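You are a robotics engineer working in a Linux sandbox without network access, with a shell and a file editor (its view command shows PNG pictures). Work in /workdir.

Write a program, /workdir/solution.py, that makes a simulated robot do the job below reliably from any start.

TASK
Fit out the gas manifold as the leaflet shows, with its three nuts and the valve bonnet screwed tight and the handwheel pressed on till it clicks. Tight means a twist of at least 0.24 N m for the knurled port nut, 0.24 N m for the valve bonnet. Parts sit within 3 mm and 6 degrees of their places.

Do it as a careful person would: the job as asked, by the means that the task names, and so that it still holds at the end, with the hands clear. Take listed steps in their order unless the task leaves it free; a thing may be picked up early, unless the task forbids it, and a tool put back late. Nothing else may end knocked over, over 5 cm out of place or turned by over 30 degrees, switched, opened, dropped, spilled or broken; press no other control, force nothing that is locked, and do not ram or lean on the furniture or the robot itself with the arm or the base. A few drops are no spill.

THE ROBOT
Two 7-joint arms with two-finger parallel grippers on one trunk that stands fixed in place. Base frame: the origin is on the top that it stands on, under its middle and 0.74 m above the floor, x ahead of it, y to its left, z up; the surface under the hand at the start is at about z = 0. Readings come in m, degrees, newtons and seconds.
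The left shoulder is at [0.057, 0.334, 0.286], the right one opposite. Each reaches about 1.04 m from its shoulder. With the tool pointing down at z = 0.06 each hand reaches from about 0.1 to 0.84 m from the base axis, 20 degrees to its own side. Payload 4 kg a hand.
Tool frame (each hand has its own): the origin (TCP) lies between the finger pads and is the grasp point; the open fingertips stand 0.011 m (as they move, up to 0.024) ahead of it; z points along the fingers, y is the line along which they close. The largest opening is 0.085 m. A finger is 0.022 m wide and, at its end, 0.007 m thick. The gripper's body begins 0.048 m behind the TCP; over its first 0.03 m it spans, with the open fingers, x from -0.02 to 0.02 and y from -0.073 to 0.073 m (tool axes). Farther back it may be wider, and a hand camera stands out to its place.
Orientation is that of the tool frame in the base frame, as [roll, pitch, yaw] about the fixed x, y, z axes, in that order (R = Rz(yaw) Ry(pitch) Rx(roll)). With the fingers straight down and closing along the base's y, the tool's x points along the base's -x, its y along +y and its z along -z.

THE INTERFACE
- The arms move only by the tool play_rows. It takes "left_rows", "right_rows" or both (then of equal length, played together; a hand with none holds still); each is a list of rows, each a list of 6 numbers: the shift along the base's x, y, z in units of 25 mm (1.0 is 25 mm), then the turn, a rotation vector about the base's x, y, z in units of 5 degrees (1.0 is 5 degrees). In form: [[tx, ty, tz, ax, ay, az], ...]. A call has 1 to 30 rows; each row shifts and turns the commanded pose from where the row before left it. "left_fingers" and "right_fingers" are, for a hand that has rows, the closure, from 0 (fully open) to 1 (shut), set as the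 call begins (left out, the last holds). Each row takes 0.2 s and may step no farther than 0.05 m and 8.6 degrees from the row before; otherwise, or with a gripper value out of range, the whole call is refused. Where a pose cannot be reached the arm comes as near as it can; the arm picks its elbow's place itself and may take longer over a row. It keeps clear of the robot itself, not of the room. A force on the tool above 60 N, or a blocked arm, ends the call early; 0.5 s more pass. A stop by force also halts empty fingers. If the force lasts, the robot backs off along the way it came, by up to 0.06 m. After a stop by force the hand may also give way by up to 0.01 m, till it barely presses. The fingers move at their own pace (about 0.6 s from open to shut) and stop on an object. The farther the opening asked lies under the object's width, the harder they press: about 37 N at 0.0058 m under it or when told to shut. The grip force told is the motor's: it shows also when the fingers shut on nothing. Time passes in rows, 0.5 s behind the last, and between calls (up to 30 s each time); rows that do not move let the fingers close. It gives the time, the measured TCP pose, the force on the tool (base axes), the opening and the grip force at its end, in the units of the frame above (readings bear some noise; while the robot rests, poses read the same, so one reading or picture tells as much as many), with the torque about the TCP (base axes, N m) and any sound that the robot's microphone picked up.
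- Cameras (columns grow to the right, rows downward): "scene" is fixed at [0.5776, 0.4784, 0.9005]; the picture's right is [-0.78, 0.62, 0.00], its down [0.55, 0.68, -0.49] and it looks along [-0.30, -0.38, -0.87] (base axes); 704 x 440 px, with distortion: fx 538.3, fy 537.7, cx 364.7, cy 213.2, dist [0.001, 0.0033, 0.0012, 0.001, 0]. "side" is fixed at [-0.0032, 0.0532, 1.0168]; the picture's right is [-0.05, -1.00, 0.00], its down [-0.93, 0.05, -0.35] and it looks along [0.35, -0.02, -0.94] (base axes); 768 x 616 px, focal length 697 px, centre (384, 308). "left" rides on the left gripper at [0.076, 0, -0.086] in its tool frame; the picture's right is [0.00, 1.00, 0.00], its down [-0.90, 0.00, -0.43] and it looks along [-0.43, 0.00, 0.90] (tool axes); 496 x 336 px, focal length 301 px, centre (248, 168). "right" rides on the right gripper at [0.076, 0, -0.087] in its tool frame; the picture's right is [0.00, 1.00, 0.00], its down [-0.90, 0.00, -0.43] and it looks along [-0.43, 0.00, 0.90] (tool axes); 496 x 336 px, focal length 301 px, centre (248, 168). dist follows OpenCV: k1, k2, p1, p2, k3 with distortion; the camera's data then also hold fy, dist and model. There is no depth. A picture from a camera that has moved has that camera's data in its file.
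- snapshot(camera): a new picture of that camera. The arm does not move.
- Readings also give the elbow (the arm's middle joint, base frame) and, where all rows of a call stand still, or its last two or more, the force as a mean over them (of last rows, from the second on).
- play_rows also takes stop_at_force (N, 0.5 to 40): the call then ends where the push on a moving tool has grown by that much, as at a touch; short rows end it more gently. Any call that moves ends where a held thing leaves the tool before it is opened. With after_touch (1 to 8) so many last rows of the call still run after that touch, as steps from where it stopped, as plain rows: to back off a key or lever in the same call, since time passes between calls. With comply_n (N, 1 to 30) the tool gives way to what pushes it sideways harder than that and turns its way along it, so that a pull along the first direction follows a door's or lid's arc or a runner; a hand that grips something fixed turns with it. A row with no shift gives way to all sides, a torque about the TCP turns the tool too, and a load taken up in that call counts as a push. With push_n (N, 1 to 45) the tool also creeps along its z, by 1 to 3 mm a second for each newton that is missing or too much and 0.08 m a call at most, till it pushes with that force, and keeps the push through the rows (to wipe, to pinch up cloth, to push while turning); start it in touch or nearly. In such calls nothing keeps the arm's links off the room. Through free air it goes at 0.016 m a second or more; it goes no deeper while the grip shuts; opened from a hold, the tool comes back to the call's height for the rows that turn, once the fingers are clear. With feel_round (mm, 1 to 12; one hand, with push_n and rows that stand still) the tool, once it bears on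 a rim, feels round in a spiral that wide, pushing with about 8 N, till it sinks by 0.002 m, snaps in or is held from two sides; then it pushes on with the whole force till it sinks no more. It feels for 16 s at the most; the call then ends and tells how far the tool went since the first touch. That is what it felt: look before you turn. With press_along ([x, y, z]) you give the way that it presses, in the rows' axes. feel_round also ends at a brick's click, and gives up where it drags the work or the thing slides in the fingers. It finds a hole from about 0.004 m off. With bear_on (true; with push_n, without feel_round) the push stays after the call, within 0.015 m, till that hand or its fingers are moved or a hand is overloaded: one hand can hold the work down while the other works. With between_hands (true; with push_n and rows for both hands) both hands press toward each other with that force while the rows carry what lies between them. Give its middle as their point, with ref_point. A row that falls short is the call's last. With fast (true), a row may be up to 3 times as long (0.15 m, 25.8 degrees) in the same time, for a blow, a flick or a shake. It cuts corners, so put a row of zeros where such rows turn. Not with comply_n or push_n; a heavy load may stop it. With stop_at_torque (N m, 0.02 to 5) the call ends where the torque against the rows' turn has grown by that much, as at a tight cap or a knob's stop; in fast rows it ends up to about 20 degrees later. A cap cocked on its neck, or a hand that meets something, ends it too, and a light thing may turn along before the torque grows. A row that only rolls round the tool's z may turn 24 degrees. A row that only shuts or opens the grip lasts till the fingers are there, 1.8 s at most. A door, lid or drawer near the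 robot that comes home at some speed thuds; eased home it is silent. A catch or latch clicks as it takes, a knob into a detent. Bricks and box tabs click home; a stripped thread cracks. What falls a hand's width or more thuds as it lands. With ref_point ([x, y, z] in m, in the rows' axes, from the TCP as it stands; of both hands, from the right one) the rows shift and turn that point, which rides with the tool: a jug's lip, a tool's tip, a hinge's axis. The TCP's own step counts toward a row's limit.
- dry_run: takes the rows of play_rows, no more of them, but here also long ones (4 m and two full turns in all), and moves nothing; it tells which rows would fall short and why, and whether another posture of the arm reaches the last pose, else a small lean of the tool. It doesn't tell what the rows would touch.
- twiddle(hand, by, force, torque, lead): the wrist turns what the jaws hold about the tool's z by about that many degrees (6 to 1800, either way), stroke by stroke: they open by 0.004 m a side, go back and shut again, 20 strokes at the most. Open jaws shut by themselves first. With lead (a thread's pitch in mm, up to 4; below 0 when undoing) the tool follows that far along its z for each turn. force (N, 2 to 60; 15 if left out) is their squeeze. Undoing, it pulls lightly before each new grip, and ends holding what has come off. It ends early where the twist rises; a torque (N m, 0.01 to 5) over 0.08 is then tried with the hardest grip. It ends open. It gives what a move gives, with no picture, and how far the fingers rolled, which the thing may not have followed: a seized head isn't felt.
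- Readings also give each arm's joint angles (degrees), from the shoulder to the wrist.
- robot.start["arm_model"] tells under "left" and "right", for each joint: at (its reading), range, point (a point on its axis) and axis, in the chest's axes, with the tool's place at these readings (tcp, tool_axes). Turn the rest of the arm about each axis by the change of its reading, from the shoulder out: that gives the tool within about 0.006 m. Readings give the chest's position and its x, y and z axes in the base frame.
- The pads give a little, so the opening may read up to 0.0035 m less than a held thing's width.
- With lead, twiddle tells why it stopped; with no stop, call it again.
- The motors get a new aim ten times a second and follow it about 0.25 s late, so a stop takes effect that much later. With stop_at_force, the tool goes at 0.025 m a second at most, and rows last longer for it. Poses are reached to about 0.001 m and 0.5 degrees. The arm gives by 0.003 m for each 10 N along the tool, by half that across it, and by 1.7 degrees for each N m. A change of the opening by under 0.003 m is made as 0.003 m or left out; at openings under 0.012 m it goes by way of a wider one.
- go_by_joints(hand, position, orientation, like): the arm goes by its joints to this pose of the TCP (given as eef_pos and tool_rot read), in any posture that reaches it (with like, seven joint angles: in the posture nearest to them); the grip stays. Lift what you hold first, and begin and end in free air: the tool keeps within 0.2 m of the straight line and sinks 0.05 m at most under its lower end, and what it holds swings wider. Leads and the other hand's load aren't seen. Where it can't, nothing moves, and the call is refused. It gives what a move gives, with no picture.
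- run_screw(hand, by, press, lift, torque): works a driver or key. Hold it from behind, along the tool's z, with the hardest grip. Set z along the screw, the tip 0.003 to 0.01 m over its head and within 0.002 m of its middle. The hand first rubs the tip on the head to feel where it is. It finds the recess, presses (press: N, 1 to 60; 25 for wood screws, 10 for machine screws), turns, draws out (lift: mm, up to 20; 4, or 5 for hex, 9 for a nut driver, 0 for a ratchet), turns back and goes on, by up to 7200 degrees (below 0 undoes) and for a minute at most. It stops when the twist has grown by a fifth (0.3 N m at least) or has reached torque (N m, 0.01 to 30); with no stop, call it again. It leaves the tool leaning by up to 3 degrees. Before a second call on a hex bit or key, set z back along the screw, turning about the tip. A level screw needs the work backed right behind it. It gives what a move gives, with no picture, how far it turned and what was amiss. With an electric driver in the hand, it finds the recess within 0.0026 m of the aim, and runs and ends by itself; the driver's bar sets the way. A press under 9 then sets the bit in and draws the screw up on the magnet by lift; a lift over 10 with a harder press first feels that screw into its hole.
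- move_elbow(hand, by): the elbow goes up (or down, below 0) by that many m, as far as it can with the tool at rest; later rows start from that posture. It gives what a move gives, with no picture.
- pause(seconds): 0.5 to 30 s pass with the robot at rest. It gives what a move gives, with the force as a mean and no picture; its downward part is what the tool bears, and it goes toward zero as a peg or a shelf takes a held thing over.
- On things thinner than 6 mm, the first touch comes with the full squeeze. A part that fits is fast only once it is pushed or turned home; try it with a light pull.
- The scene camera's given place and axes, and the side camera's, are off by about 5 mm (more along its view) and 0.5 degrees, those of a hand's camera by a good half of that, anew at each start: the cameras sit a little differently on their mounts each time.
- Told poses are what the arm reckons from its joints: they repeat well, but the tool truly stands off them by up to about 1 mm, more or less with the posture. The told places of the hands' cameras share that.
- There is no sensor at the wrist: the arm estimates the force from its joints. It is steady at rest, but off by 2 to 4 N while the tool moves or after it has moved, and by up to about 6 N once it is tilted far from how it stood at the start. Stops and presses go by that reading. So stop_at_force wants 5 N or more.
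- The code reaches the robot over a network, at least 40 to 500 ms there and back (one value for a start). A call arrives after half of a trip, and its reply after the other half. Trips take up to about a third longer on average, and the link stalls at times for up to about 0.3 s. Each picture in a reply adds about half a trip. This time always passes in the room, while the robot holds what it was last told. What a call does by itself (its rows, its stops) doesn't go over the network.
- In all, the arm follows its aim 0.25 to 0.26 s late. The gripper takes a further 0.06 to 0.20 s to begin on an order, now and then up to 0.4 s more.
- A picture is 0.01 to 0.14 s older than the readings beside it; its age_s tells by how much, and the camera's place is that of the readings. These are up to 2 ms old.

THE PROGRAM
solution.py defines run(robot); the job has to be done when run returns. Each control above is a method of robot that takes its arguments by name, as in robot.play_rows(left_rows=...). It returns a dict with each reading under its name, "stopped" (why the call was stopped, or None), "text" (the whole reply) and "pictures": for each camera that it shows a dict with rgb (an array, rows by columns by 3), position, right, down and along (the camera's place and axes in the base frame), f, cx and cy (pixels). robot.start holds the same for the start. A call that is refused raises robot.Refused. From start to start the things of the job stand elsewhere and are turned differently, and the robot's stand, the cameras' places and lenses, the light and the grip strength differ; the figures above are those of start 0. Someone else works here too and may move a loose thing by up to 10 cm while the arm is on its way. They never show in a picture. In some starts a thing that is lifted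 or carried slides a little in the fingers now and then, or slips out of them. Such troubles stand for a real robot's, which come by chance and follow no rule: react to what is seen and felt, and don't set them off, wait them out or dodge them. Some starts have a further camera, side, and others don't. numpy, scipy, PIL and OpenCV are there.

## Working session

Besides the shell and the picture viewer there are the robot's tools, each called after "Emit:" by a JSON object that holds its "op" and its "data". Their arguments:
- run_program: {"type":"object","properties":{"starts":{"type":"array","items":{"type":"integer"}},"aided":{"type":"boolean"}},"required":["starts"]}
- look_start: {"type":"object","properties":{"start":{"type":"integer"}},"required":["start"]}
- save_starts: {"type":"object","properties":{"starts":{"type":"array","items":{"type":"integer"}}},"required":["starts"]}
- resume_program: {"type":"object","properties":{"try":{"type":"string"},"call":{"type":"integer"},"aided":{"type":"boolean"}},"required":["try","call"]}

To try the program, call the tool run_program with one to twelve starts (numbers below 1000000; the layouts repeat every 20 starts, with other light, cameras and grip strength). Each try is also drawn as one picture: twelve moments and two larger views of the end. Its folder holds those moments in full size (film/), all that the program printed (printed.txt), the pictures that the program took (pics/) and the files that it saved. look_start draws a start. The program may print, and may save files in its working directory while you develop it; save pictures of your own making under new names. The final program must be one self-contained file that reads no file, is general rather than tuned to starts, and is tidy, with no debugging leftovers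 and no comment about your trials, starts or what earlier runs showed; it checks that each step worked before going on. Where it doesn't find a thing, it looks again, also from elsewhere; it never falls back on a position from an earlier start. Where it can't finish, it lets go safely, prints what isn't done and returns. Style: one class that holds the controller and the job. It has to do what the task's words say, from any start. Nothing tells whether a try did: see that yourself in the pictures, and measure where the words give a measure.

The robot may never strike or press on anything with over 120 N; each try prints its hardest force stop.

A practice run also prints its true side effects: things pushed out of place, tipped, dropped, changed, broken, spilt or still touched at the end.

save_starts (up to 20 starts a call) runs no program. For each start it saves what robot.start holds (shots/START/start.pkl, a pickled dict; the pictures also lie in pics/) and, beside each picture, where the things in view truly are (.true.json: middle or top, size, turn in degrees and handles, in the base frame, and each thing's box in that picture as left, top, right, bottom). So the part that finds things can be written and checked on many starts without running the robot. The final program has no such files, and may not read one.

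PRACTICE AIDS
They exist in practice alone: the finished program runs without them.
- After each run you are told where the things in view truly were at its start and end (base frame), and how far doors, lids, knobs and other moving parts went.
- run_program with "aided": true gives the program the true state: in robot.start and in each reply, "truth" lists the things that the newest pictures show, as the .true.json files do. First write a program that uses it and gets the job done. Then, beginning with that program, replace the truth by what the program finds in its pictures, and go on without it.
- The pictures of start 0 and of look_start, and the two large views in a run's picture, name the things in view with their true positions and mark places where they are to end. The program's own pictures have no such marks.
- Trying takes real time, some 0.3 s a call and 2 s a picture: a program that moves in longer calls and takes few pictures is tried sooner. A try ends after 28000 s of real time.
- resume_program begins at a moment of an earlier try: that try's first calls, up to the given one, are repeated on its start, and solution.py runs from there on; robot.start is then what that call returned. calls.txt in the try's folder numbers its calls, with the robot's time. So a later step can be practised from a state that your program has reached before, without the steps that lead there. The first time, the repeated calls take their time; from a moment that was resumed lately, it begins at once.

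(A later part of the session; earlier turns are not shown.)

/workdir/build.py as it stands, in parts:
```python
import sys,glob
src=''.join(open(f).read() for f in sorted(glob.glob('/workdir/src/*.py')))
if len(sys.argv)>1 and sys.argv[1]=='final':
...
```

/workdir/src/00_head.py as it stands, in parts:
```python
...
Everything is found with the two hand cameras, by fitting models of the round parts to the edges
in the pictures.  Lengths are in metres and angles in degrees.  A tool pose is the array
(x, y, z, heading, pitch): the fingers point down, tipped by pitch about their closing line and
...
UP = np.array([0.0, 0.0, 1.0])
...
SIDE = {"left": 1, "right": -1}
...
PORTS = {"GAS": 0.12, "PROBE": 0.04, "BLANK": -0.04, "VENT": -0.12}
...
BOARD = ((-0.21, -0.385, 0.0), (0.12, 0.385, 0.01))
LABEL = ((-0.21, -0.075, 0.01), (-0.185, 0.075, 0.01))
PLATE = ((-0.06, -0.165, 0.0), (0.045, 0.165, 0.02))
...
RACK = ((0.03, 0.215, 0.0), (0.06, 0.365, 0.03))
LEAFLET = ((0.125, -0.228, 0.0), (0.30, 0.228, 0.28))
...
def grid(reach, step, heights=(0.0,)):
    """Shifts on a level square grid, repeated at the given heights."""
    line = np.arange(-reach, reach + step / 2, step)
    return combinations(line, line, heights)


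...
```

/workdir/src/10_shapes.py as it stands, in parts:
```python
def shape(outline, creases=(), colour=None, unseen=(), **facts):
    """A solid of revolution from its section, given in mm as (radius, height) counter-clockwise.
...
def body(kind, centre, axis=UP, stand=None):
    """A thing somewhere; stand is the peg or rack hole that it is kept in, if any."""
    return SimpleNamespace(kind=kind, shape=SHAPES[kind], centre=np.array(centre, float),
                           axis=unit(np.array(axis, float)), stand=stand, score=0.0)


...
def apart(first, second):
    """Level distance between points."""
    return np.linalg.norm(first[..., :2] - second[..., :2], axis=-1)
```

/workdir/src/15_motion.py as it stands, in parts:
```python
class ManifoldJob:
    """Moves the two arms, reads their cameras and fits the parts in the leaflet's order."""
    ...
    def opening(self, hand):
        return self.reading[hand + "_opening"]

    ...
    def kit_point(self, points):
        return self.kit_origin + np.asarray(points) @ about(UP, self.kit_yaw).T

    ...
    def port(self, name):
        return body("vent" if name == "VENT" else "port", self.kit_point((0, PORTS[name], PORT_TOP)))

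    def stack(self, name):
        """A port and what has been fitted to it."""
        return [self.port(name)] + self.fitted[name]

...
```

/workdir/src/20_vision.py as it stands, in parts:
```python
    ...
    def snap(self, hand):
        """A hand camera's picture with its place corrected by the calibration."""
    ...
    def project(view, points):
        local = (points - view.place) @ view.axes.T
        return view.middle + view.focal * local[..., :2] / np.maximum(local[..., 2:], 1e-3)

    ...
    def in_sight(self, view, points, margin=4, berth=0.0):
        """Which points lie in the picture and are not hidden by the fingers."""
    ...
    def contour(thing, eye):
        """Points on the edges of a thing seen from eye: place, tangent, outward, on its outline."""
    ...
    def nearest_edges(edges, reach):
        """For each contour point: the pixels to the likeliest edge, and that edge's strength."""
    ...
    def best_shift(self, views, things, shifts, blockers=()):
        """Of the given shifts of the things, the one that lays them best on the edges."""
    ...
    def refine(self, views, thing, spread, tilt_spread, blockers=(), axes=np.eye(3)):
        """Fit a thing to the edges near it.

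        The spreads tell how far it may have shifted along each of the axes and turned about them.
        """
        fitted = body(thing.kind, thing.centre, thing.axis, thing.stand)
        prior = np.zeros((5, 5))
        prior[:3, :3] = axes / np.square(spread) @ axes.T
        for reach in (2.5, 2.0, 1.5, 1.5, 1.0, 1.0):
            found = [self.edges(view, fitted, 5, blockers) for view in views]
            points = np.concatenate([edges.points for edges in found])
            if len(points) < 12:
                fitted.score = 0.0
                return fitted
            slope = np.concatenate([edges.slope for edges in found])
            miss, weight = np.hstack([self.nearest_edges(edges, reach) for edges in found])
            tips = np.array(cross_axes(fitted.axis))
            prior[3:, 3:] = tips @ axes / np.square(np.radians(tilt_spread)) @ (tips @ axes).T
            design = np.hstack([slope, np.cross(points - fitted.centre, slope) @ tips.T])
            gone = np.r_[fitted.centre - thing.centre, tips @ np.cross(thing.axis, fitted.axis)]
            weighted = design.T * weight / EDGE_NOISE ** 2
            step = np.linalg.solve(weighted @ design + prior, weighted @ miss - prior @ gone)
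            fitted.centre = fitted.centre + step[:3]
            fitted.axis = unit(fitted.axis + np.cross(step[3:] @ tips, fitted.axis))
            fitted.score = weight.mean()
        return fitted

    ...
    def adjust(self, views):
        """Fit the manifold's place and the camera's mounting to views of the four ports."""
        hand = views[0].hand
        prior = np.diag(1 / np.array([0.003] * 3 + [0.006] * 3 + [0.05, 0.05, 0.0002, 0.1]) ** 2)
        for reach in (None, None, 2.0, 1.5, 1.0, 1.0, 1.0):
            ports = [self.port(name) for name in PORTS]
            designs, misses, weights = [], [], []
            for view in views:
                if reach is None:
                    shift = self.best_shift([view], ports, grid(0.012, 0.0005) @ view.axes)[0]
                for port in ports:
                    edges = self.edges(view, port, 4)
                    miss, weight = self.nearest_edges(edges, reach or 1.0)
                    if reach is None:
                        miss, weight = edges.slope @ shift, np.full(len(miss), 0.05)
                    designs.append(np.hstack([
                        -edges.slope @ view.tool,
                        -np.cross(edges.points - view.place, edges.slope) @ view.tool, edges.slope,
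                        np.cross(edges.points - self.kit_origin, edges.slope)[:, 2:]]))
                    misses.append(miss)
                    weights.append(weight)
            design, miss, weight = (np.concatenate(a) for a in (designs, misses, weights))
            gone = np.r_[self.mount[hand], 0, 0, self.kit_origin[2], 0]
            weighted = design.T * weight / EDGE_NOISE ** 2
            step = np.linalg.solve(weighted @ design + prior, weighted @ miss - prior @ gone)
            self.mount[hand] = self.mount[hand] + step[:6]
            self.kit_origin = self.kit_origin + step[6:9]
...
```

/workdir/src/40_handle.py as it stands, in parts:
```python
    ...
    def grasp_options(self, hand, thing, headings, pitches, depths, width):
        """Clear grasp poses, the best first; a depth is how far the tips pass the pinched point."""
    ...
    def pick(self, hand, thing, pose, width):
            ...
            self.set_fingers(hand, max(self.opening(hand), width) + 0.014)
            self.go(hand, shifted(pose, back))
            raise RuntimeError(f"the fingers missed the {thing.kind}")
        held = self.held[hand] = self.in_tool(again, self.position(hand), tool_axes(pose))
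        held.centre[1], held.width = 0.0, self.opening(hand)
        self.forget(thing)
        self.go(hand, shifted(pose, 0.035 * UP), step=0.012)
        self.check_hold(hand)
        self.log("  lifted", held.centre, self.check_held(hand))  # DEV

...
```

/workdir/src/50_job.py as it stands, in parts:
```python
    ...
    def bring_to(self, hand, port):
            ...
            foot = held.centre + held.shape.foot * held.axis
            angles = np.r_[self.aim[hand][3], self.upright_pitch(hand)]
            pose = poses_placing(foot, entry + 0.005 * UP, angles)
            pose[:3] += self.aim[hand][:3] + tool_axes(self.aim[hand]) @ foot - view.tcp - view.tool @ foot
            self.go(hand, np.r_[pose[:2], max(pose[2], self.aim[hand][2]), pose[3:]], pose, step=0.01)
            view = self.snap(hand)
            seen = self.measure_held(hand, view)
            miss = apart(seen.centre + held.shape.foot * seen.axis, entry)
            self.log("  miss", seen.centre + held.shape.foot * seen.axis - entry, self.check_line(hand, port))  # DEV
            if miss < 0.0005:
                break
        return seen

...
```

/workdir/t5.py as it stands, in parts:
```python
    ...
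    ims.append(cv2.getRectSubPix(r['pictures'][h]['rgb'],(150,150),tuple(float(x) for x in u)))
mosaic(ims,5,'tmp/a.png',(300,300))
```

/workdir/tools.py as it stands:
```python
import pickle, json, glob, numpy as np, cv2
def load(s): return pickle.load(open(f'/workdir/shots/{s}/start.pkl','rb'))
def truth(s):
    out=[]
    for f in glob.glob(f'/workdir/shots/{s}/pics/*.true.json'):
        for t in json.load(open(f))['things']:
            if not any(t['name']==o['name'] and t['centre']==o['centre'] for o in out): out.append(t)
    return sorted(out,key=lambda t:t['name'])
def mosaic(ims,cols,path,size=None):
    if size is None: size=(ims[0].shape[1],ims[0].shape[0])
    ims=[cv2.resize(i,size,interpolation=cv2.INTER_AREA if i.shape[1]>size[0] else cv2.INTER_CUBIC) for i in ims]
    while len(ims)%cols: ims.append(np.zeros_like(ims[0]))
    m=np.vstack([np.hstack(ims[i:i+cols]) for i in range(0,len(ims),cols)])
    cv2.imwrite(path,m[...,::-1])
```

Emit:
{"op": "run_program", "data": {"starts": [0], "aided": true}}

```text
start 0: the program ran to its end; ended at 127 s after 76 calls; force stops 0; side effects: none; picture: runs/011_start0/film.png
truly, at the start (base frame, m): seal ring middle [0.36, 0.37, 0.021], turned -90.0 degrees; brass ferrule middle [0.234, 0.398, 0.017], turned 16.0 degrees; copper inlet pipe middle [0.46, 0.268, 0.049], turned -90.0 degrees; seal ring middle [0.36, 0.315, 0.021], turned -90.0 degrees; brass ferrule middle [0.317, 0.395, 0.017], turned -88.0 degrees; ceramic probe tube middle [0.46, 0.372, 0.049], turned -90.0 degrees; seal ring middle [0.36, 0.26, 0.021], turned -90.0 degrees; brass ferrule middle [0.172, 0.146, 0.007], turned 53.0 degrees; blanking rod middle [0.46, 0.32, 0.049], turned -90.0 degrees; valve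 poppet middle [0.331, -0.313, 0.024], turned -156.0 degrees; knurled port nut middle [0.186, -0.267, 0.017], turned -131.0 degrees; knurled port nut middle [0.25, 0.097, 0.022], turned 75.0 degrees; knurled port nut middle [0.281, -0.332, 0.022], turned -139.0 degrees; valve bonnet middle [0.465, -0.257, 0.031], turned -144.0 degrees; valve handwheel middle [0.378, -0.325, 0.019], turned 12.0 degrees; gas manifold middle [0.415, 0.03, 0.054], turned -90.0 degrees
truly, at the end (base frame, m): seal ring middle [0.36, 0.37, 0.021], turned -90.0 degrees; brass ferrule middle [0.234, 0.398, 0.017], turned 16.0 degrees; copper inlet pipe middle [0.46, 0.268, 0.049], turned -90.0 degrees; seal ring middle [0.36, 0.315, 0.021], turned -90.0 degrees; brass ferrule middle [0.317, 0.395, 0.017], turned -88.0 degrees; ceramic probe tube middle [0.46, 0.372, 0.049], turned -90.0 degrees; seal ring middle [0.36, 0.26, 0.021], turned -90.0 degrees; brass ferrule middle [0.172, 0.146, 0.007], turned 53.0 degrees; blanking rod middle [0.46, 0.32, 0.049], turned -90.0 degrees; valve poppet middle [0.331, -0.313, 0.024], turned -156.0 degrees; knurled port nut middle [0.186, -0.267, 0.017], turned -131.0 degrees; knurled port nut middle [0.25, 0.097, 0.022], turned 75.0 degrees; knurled port nut middle [0.281, -0.332, 0.022], turned -139.0 degrees; valve bonnet middle [0.465, -0.257, 0.031], turned -144.0 degrees; valve handwheel middle [0.378, -0.325, 0.019], turned 12.0 degrees; gas manifold middle [0.415, 0.03, 0.054], turned -90.0 degrees
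Stopped: no grasp was found for the ring.
Not done: ring at GAS, ring at PROBE, ring at BLANK, ferrule at GAS, ferrule at PROBE, ferrule at BLANK, copper pipe at GAS, ceramic tube at PROBE, blanking rod at BLANK, nut at GAS, nut at PROBE, nut at BLANK, poppet at VENT, bonnet at VENT, handwheel at VENT
```

```bash
cd /workdir && cut -c1-330 $(ls -d runs/* | tail -1)/log.txt | head -90
```

```text
1 p0 4s ready left [ 0.39 0.4002 0.2102 50.2003 0.2 ] [-12.8, 11.0, -0.5, 113.8, -0.1, 55.3, 142.2]
2 p0 6s ready right [ 0.3897 -0.4006 0.21 -50.0007 0.2 ] [-9.4, 10.8, 3.7, 114.0, -1.2, 55.3, 143.8]
4 p1 10s manifold (0.5935, array([0.4167, 0.0254, 0. ]), -0.0999) [(0.19, 71), (0.18, 63), (0.53, -180), (0.39, 0), (0.37, -5)]
14 p6 22s calibrated left [ 4.2259 5.0963 -0.3808] [ 0.205 -0.187 -0.5221] [0.4152 0.0264 0. ] 0.4906 0.4073 [128.8125 123.625 113.8926]
15 p6 28s wound left [-20.7239 1.5529 -24.5 -0.732 6.4 0.2792 -6.8761]
16 p6 30s ready left [ 0.39 0.3995 0.2105 50. 0. ] [-13.3, 10.9, -1.4, 113.9, 0.4, 55.2, 141.6]
26 p11 43s calibrated right [-0.8491 -0.7532 -0.4574] [-0.0633 0.4325 0.3867] [ 0.415 0.0293 -0.0007] -0.1597 0.6966 [110.3398 110.1562 104.6348]
27 p11 48s wound right [-20.4239 1.6529 -24.4 -0.632 6.4 0.3792 -6.8761]
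28 p11 50s ready right [ 0.3899 -0.3996 0.2098 -49.8 -0. ] [-12.1, 10.9, -0.2, 113.9, 0.2, 55.3, 142.0]
32 p13 53s stored [0.3607 0.2594 0.0203] {'ring': 0.3695}
32 p13 53s stored [0.3608 0.3144 0.0203] {'ring': 0.5702}
32 p13 53s stored [0.361 0.3694 0.0203] {'ring': 0.4702}
32 p13 53s stored [0.4607 0.2671 0.0483] {'copper pipe': 0.7321, 'ceramic tube': 0.0, 'blanking rod': 0.0}
32 p13 53s stored [0.4608 0.3191 0.0483] {'copper pipe': 0.0, 'ceramic tube': 0.0, 'blanking rod': 0.4944}
32 p13 53s stored [0.461 0.3711 0.0483] {'copper pipe': 0.0, 'ceramic tube': 0.9156, 'blanking rod': 0.0}
34 p14 56s  steel [([0.355, 0.334], 0.13), ([0.119, 0.354], 0.26), ([0.495, 0.422], 0.49), ([0.358, 0.422], 0.64), ([0.278, 0.422], 0.61)]
34 p14 56s survey left [0.2436 0.4367 0.0273] 624 [('ferrule', [0.235, 0.398]), ('ferrule', [0.317, 0.396]), ('nut', [0.359, 0.332]), ('nut', [0.116, 0.352]), ('nut', [0.502, 0.423]), ('nut', [0.361, 0.422]), ('nut', [0.279, 0.422])]
36 p15 60s  steel [([0.205, 0.428], 0.22)]
36 p15 60s survey left [0.1264 0.5251 0.0273] 623 [('ferrule', [0.235, 0.398]), ('ferrule', [0.317, 0.396]), ('nut', [0.359, 0.332]), ('nut', [0.116, 0.352]), ('nut', [0.502, 0.423]), ('nut', [0.361, 0.422]), ('nut', [0.279, 0.422]), ('nut', [0.206, 0.426])]
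38 p16 65s  steel [([0.253, 0.1], 1.7)]
38 p16 65s survey left [0.237 0.2598 0.0273] 510 [('ferrule', [0.235, 0.398]), ('ferrule', [0.317, 0.396]), ('nut', [0.359, 0.332]), ('nut', [0.116, 0.352]), ('nut', [0.502, 0.423]), ('nut', [0.279, 0.422]), ('ferrule', [0.175, 0.15]), ('nut', [0.253, 0.096])]
40 p17 69s  steel [([0.25, 0.1], 1.36), ([0.341, 0.356], 0.16)]
40 p17 69s survey left [0.1488 0.1309 0.0273] 450 [('ferrule', [0.235, 0.398]), ('ferrule', [0.317, 0.396]), ('nut', [0.359, 0.332]), ('nut', [0.116, 0.352]), ('nut', [0.502, 0.423]), ('nut', [0.279, 0.422]), ('ferrule', [0.175, 0.15]), ('nut', [0.253, 0.096]), ('nut', [0.346, 0.362])]
42 p18 74s  steel [([0.546, 0.238], 0.25), ([0.382, 0.275], 0.25), ([0.383, 0.326], 0.23), ([0.522, 0.42], 0.33)]
42 p18 74s survey left [0.5667 0.438 0.0273] 359 [('ferrule', [0.235, 0.398]), ('ferrule', [0.317, 0.396]), ('nut', [0.359, 0.332]), ('nut', [0.116, 0.352]), ('nut', [0.502, 0.423]), ('nut', [0.279, 0.422]), ('ferrule', [0.175, 0.15]), ('nut', [0.253, 0.096]), ('nut', [0.346, 0.362]), ('nut', [0.545, 0.233]), ('nut', [0.377, 0.2
44 p19 78s  steel [([0.537, -0.081], 0.64), ([0.536, 0.024], 0.68), ([0.537, 0.092], 0.73), ([0.26, 0.097], 1.17), ([0.535, 0.163], 0.64)]
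44 p19 78s survey left [0.4649 0.1262 0.0273] 307 [('ferrule', [0.235, 0.398]), ('ferrule', [0.317, 0.396]), ('nut', [0.359, 0.332]), ('nut', [0.116, 0.352]), ('nut', [0.502, 0.423]), ('nut', [0.279, 0.422]), ('ferrule', [0.175, 0.15]), ('nut', [0.253, 0.096]), ('nut', [0.346, 0.362]), ('nut', [0.545, 0.233]), ('nut', [0.377, 0.
47 p20 84s  steel [([0.118, -0.304], 0.17), ([0.251, 0.097], 0.8), ([0.184, -0.266], 1.61), ([0.229, -0.346], 0.12)]
47 p20 84s survey right [ 0.2329 -0.133 0.0273] 188 [('ferrule', [0.235, 0.398]), ('ferrule', [0.317, 0.396]), ('nut', [0.359, 0.332]), ('nut', [0.116, 0.352]), ('nut', [0.502, 0.423]), ('nut', [0.279, 0.422]), ('ferrule', [0.175, 0.15]), ('nut', [0.253, 0.096]), ('nut', [0.346, 0.362]), ('nut', [0.545, 0.233]), ('nut', [0.377, 
49 p21 86s  steel [([0.538, 0.076], 0.69), ([0.538, -0.091], 0.66), ([0.49, -0.241], 0.15)]
49 p21 86s survey right [ 0.4835 -0.1491 0.0273] 149 [('ferrule', [0.235, 0.398]), ('ferrule', [0.317, 0.396]), ('nut', [0.359, 0.332]), ('nut', [0.116, 0.352]), ('nut', [0.502, 0.423]), ('nut', [0.279, 0.422]), ('ferrule', [0.175, 0.15]), ('nut', [0.253, 0.096]), ('nut', [0.346, 0.362]), ('nut', [0.545, 0.233]), ('nut', [0.377,
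51 p22 90s  steel []
51 p22 90s survey right [ 0.1246 -0.1249 0.0273] 148 [('ferrule', [0.235, 0.398]), ('ferrule', [0.317, 0.396]), ('nut', [0.359, 0.332]), ('nut', [0.116, 0.352]), ('nut', [0.502, 0.423]), ('nut', [0.279, 0.422]), ('ferrule', [0.175, 0.15]), ('nut', [0.253, 0.096]), ('nut', [0.346, 0.362]), ('nut', [0.545, 0.233]), ('nut', [0.377,
53 p23 94s  steel [([0.528, -0.104], 0.62), ([0.528, -0.145], 0.64), ([0.183, -0.266], 1.58), ([0.124, -0.321], 0.28), ([0.281, -0.331], 1.9), ([0.367, -0.359], 0.13), ([0.412, -0.359], 0.12)]
53 p23 94s survey right [ 0.338 -0.3511 0.0273] 76 [('ferrule', [0.235, 0.398]), ('ferrule', [0.317, 0.396]), ('nut', [0.359, 0.332]), ('nut', [0.116, 0.352]), ('nut', [0.502, 0.423]), ('nut', [0.279, 0.422]), ('ferrule', [0.175, 0.15]), ('nut', [0.253, 0.096]), ('nut', [0.346, 0.362]), ('nut', [0.545, 0.233]), ('nut', [0.377, 0
55 p24 96s  steel [([0.545, 0.022], 0.95), ([0.545, -0.118], 0.42), ([0.473, -0.06], 0.12), ([0.545, -0.164], 0.42), ([0.543, -0.263], 0.23), ([0.543, -0.321], 0.23)]
55 p24 96s survey right [ 0.58 -0.3292 0.0273] 24 [('ferrule', [0.235, 0.398]), ('ferrule', [0.317, 0.396]), ('nut', [0.359, 0.332]), ('nut', [0.116, 0.352]), ('nut', [0.502, 0.423]), ('nut', [0.279, 0.422]), ('ferrule', [0.175, 0.15]), ('nut', [0.253, 0.096]), ('nut', [0.346, 0.362]), ('nut', [0.545, 0.233]), ('nut', [0.377, 0.
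57 p25 100s  steel [([0.182, -0.267], 1.44), ([0.282, -0.332], 1.23)]
57 p25 100s survey right [ 0.1949 -0.4328 0.0273] 8 [('ferrule', [0.235, 0.398]), ('ferrule', [0.317, 0.396]), ('nut', [0.359, 0.332]), ('nut', [0.116, 0.352]), ('nut', [0.502, 0.423]), ('nut', [0.279, 0.422]), ('ferrule', [0.175, 0.15]), ('nut', [0.253, 0.096]), ('nut', [0.346, 0.362]), ('nut', [0.545, 0.233]), ('nut', [0.377, 
59 p26 104s  steel [([0.547, -0.094], 0.6), ([0.545, -0.165], 0.27), ([0.498, -0.256], 0.1), ([0.544, -0.333], 0.22)]
59 p26 104s survey right [ 0.5831 -0.4418 0.0273] 0 [('ferrule', [0.235, 0.398]), ('ferrule', [0.317, 0.396]), ('nut', [0.359, 0.332]), ('nut', [0.116, 0.352]), ('nut', [0.502, 0.423]), ('nut', [0.279, 0.422]), ('ferrule', [0.175, 0.15]), ('nut', [0.253, 0.096]), ('nut', [0.346, 0.362]), ('nut', [0.545, 0.233]), ('nut', [0.377, 
59 p26 104s STEP ('ring', 'GAS')
63 p27 111s inspected ring [0.3599 0.2605 0.0202] 2.3783e-05 [0. 0. 1.] 0.6461 | TRUE [0.36, 0.26, 0.021] tilt 0 err [-0.1 0.5 -0.8]
63 p27 111s TROUBLE no grasp was found for the ring
66 p28 114s inspected ring [0.3601 0.2604 0.0202] 5.8780e-05 [0. 0. 1.] 0.6436 | TRUE [0.36, 0.26, 0.021] tilt 0 err [ 0.1 0.4 -0.8]
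66 p28 114s TROUBLE no grasp was found for the ring
69 p29 117s inspected ring [0.36 0.2603 0.0202] 9.1724e-05 [0. 0. 1.] 0.6356 | TRUE [0.36, 0.26, 0.021] tilt 0 err [-0. 0.3 -0.8]
69 p29 117s TROUBLE no grasp was found for the ring
72 p30 121s inspected ring [0.36 0.2602 0.0202] 0.0001 [0. 0. 1.] 0.6278 | TRUE [0.36, 0.26, 0.021] tilt 0 err [-0. 0.2 -0.8]
72 p30 121s TROUBLE no grasp was found for the ring
75 p31 124s inspected ring [0.36 0.2603 0.0202] 0.0001 [0. 0. 1.] 0.6320 | TRUE [0.36, 0.26, 0.021] tilt 0 err [-0. 0.3 -0.8]
75 p31 124s TROUBLE no grasp was found for the ring
76 p31 127s END cpu 14.4840
```

```bash
cd /workdir && cat > off.py <<'E'
from tools import *
import sys,time,types,copy
np.set_printoptions(precision=4,suppress=True,linewidth=200)
exec(compile(''.join(open(f).read() for f in sorted(glob.glob('/workdir/src/*.py'))),'joined','exec'))
ManifoldJob.log=lambda s,*a: print(*a) if s.verbose else None
for n in ('keep','check','check_held','check_line'): setattr(ManifoldJob,n,lambda s,*a:'')
def records(run):
    out=[]
    with open(glob.glob(f'/workdir/runs/{run}*/views.pkl')[0],'rb') as f:
        while True:
            try: out.append(pickle.load(f))
            except EOFError: return out
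def job(rec,verbose=True):
    j=ManifoldJob.__new__(ManifoldJob); s=copy.deepcopy(rec['state']); j.verbose=verbose
    for k in ('mount','white','kit_origin','kit_yaw','aim'): setattr(j,k,s[k])
    j.loose=[]
    for k,c,a,st,sc in s['loose']:
        j.loose.append(body(k,c,a,st and body(*st))); j.loose[-1].score=sc
    j.fitted={p:[body(*t) for t in v] for p,v in s['fitted'].items()}
    j.held={}
    for h,v in s['held'].items():
        j.held[h]=v and body(*v[:3])
        if v: j.held[h].width=v[3]
    j.reading={h+'_opening':rec['opening'] if h==rec['hand'] else 0.085 for h in SIDE}; j.last_seen={}
    return j
def view(j,rec):
    pic=dict(rec['pic'],rgb=cv2.imdecode(rec['jpg'],1))
    j.robot=types.SimpleNamespace(snapshot=lambda camera:{'pictures':{camera:pic}}); j.reading[rec['hand']+'_opening']=rec['opening']
    return j.snap(rec['hand'])
def overlay(j,view,things,size=80,k=4,centre=None):
    u,v=j.project(view,things[0].centre if centre is None else centre); u,v=int(u),int(v)
    im=cv2.getRectSubPix(np.clip(view.raw,0,255).astype(np.uint8),(size+1,size+1),(u,v)); im=cv2.resize(im,None,fx=k,fy=k,interpolation=cv2.INTER_CUBIC)
    for t in things:
        P,_,_,o=j.contour(t,view.place); s=j.in_sight(view,P)
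        for q,oo in zip(j.project(view,P[s]),o[s]):
            x,y=((q-(u,v)+size/2+0.5)*k-0.5).round().astype(int)
            if 0<=x<im.shape[1]-1 and 0<=y<im.shape[0]-1: im[y:y+2,x:x+2]=(255,0,255) if oo else (0,255,255)
    return im
def full(j,view,things=(),boxes=(),text=''):
    im=np.clip(view.raw,0,255).astype(np.uint8).copy()
    P=[j.contour(t,view.place)[0] for t in things]
    for b in boxes:
        lo,hi=np.array(b); c=np.array([[lo[0],lo[1]],[lo[0],hi[1]],[hi[0],hi[1]],[hi[0],lo[1]],[lo[0],lo[1]]])
        P+=[j.kit_point(np.c_[np.linspace(c[i],c[i+1],90),np.full(90,hi[2])]) for i in range(4)]
    for p in P:
        for x,y in j.project(view,p[j.in_sight(view,p,1)]).round().astype(int): im[y,x]=(255,0,255)
    cv2.putText(im,str(text),(4,16),0,0.55,(255,255,0),2)
    return im
def rectify(j,view,c,half=0.02,n=320):
    g=np.linspace(-half,half,n); P=np.stack(np.meshgrid(g,g,indexing='ij')+(np.zeros((n,n)),),-1)+c
    return cv2.remap(view.raw,j.project(view,P).astype(np.float32),None,cv2.INTER_CUBIC)
E
cat > pics.py <<'E'
# python pics.py RUN COLS p1 p2 ... (numbers as in the log's pN)
from off import *
R=records(sys.argv[1]); ims=[]
for a in sys.argv[3:]:
    for i in (range(int(a.split('-')[0]),int(a.split('-')[1])+1) if '-' in a else [int(a)]):
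        im=cv2.imdecode(R[i-1]['jpg'],1); cv2.putText(im,str(i),(4,16),0,0.55,(255,255,0),2); ims.append(im)
c=int(sys.argv[2]); w=min(1488//c,992); mosaic(ims,c,'tmp/a.png',(w,w*336//496))
E
cat > t1.py <<'E'
from off import *
R=records('011'); j=job(R[1]); vs=[view(j,r) for r in R[1:6]]
ims=[full(j,v,[j.port(n) for n in PORTS]) for v in vs]
for v in vs:
    s,sc=j.best_shift([v],[j.port(n) for n in PORTS],grid(0.012,0.0005)@v.axes); print(s,sc)
j=job(R[26]); print(j.mount)
thing=[t for t in j.loose if t.kind=='ring'][0]
thing.pinched=thing.centre-0.003*UP
print(j.grasp_options('left',thing,range(0,360,30),[0],[0],0.0195)[2])
print([(t.kind,t.centre) for t in j.loose if apart(t.centre,thing.centre)<0.06])
mosaic(ims,3,'tmp/a.png')
E
python t1.py
```

```text
[ 0.0007 -0.002   0.0006] 0.6036249
[ 0.0042 -0.0046  0.0006] 0.50064033
[0.0048 0.0024 0.0017] 0.570346680155363
[-0.0038  0.0067  0.0026] 0.41905114
[-0.0035  0.0062  0.0001] 0.38925153
{'left': array([ 0.0042,  0.0051, -0.0004,  0.0036, -0.0033, -0.0091]), 'right': array([-0.0008, -0.0008, -0.0005, -0.0011,  0.0075,  0.0067])}
[-0.0113 -0.0055 -0.0093 -0.0113 -0.0152 -0.0126 -0.0113 -0.0055 -0.0093 -0.0113 -0.0152 -0.0126]
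[('ring', array([0.3607, 0.2594, 0.0203])), ('ring', array([0.3608, 0.3144, 0.0203])), ('nut', array([0.3772, 0.2712, 0.0217]))]
```

View /workdir/tmp/a.png

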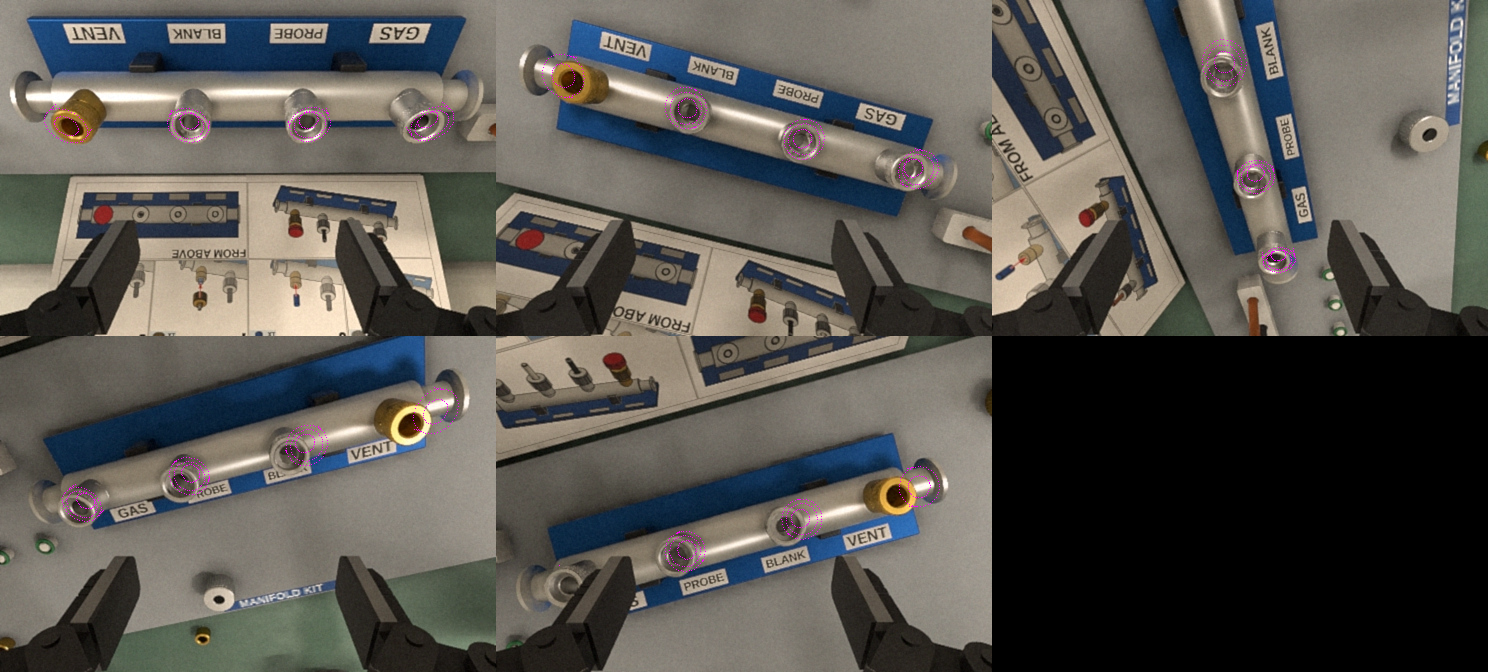

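```bash
cd /workdir && python - <<'E'
s=open('src/20_vision.py').read()
s=s.replace('''        for reach in (None, None, 2.0, 1.5, 1.0, 1.0, 1.0):
''','''        far, near = grid(0.021, 0.0007, np.arange(-5, 6) * 0.003), grid(0.005, 0.0005, (-0.002, 0, 0.002))
        for shifts, reach in ((far, 1), (far, 1), (near, 1), *[(None, r) for r in (2, 1.5, 1, 1, 1)]):
''').replace('''                if reach is None:
                    shift = self.best_shift([view], ports, grid(0.012, 0.0005) @ view.axes)[0]''','''                if shifts is not None:
                    shift = self.best_shift([view], ports, shifts @ view.axes)[0]''').replace('''self.nearest_edges(edges, reach or 1.0)
                    if reach is None:''','''self.nearest_edges(edges, reach)
                    if shifts is not None:''').replace("[0.05, 0.05, 0.0002, 0.1]","[0.05, 0.05, 0.00005, 0.1]")
open('src/20_vision.py','w').write(s)
E
cat > t1.py <<'E'
from off import *
R=records('011'); j=job(R[1]); j.white=R[12]['state']['white']
for a,b in ((1,6),(6,11)):
    vs=[view(j,r) for r in R[a:b]]; t=time.time(); print(j.adjust(vs),j.mount,j.kit_origin,j.kit_yaw,time.time()-t)
# top view mosaic at board height
acc=[];g=np.meshgrid(np.arange(-0.33,0.25,0.0007),np.arange(-0.5,0.5,0.0007),indexing='ij')
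P=j.kit_point(np.stack([g[0],g[1],np.full_like(g[0],0.01)],-1))
best=np.full(g[0].shape,9.0); out=np.zeros(g[0].shape+(3,),np.float32)
for r in R[11:26]:
    v=view(j,r); s=j.in_sight(v,P,2,0.006); d=np.where(s,apart(P,v.place),9)
    im=cv2.remap(v.rgb,j.project(v,P).astype(np.float32),None,cv2.INTER_LINEAR); m=d<best; out[m]=im[m]; best[m]=d[m]
out=out.clip(0,255).astype(np.uint8)
for b in (BOARD,LABEL,PLATE,RACK,LEAFLET):
    p=lambda q:(int((q[1]+0.5)/0.0007),int((q[0]+0.33)/0.0007)); cv2.rectangle(out,p(b[0]),p(b[1]),(255,0,255),1)
cv2.imwrite('tmp/a.png',out[...,::-1])
E
python t1.py
```

```text
0.6638691533933516 {'left': array([ 0.0059,  0.0042, -0.0082, -0.0056,  0.0006,  0.0013]), 'right': array([0., 0., 0., 0., 0., 0.])} [ 0.4144  0.0302 -0.0001] -0.47968043506722796 1.8194639682769775
0.6783304213904523 {'left': array([ 0.0059,  0.0042, -0.0082, -0.0056,  0.0006,  0.0013]), 'right': array([-0.0008, -0.0006, -0.0011, -0.0012,  0.0078,  0.0098])} [ 0.4151  0.0293 -0.0001] -0.3491943970734304 1.7450273036956787
```

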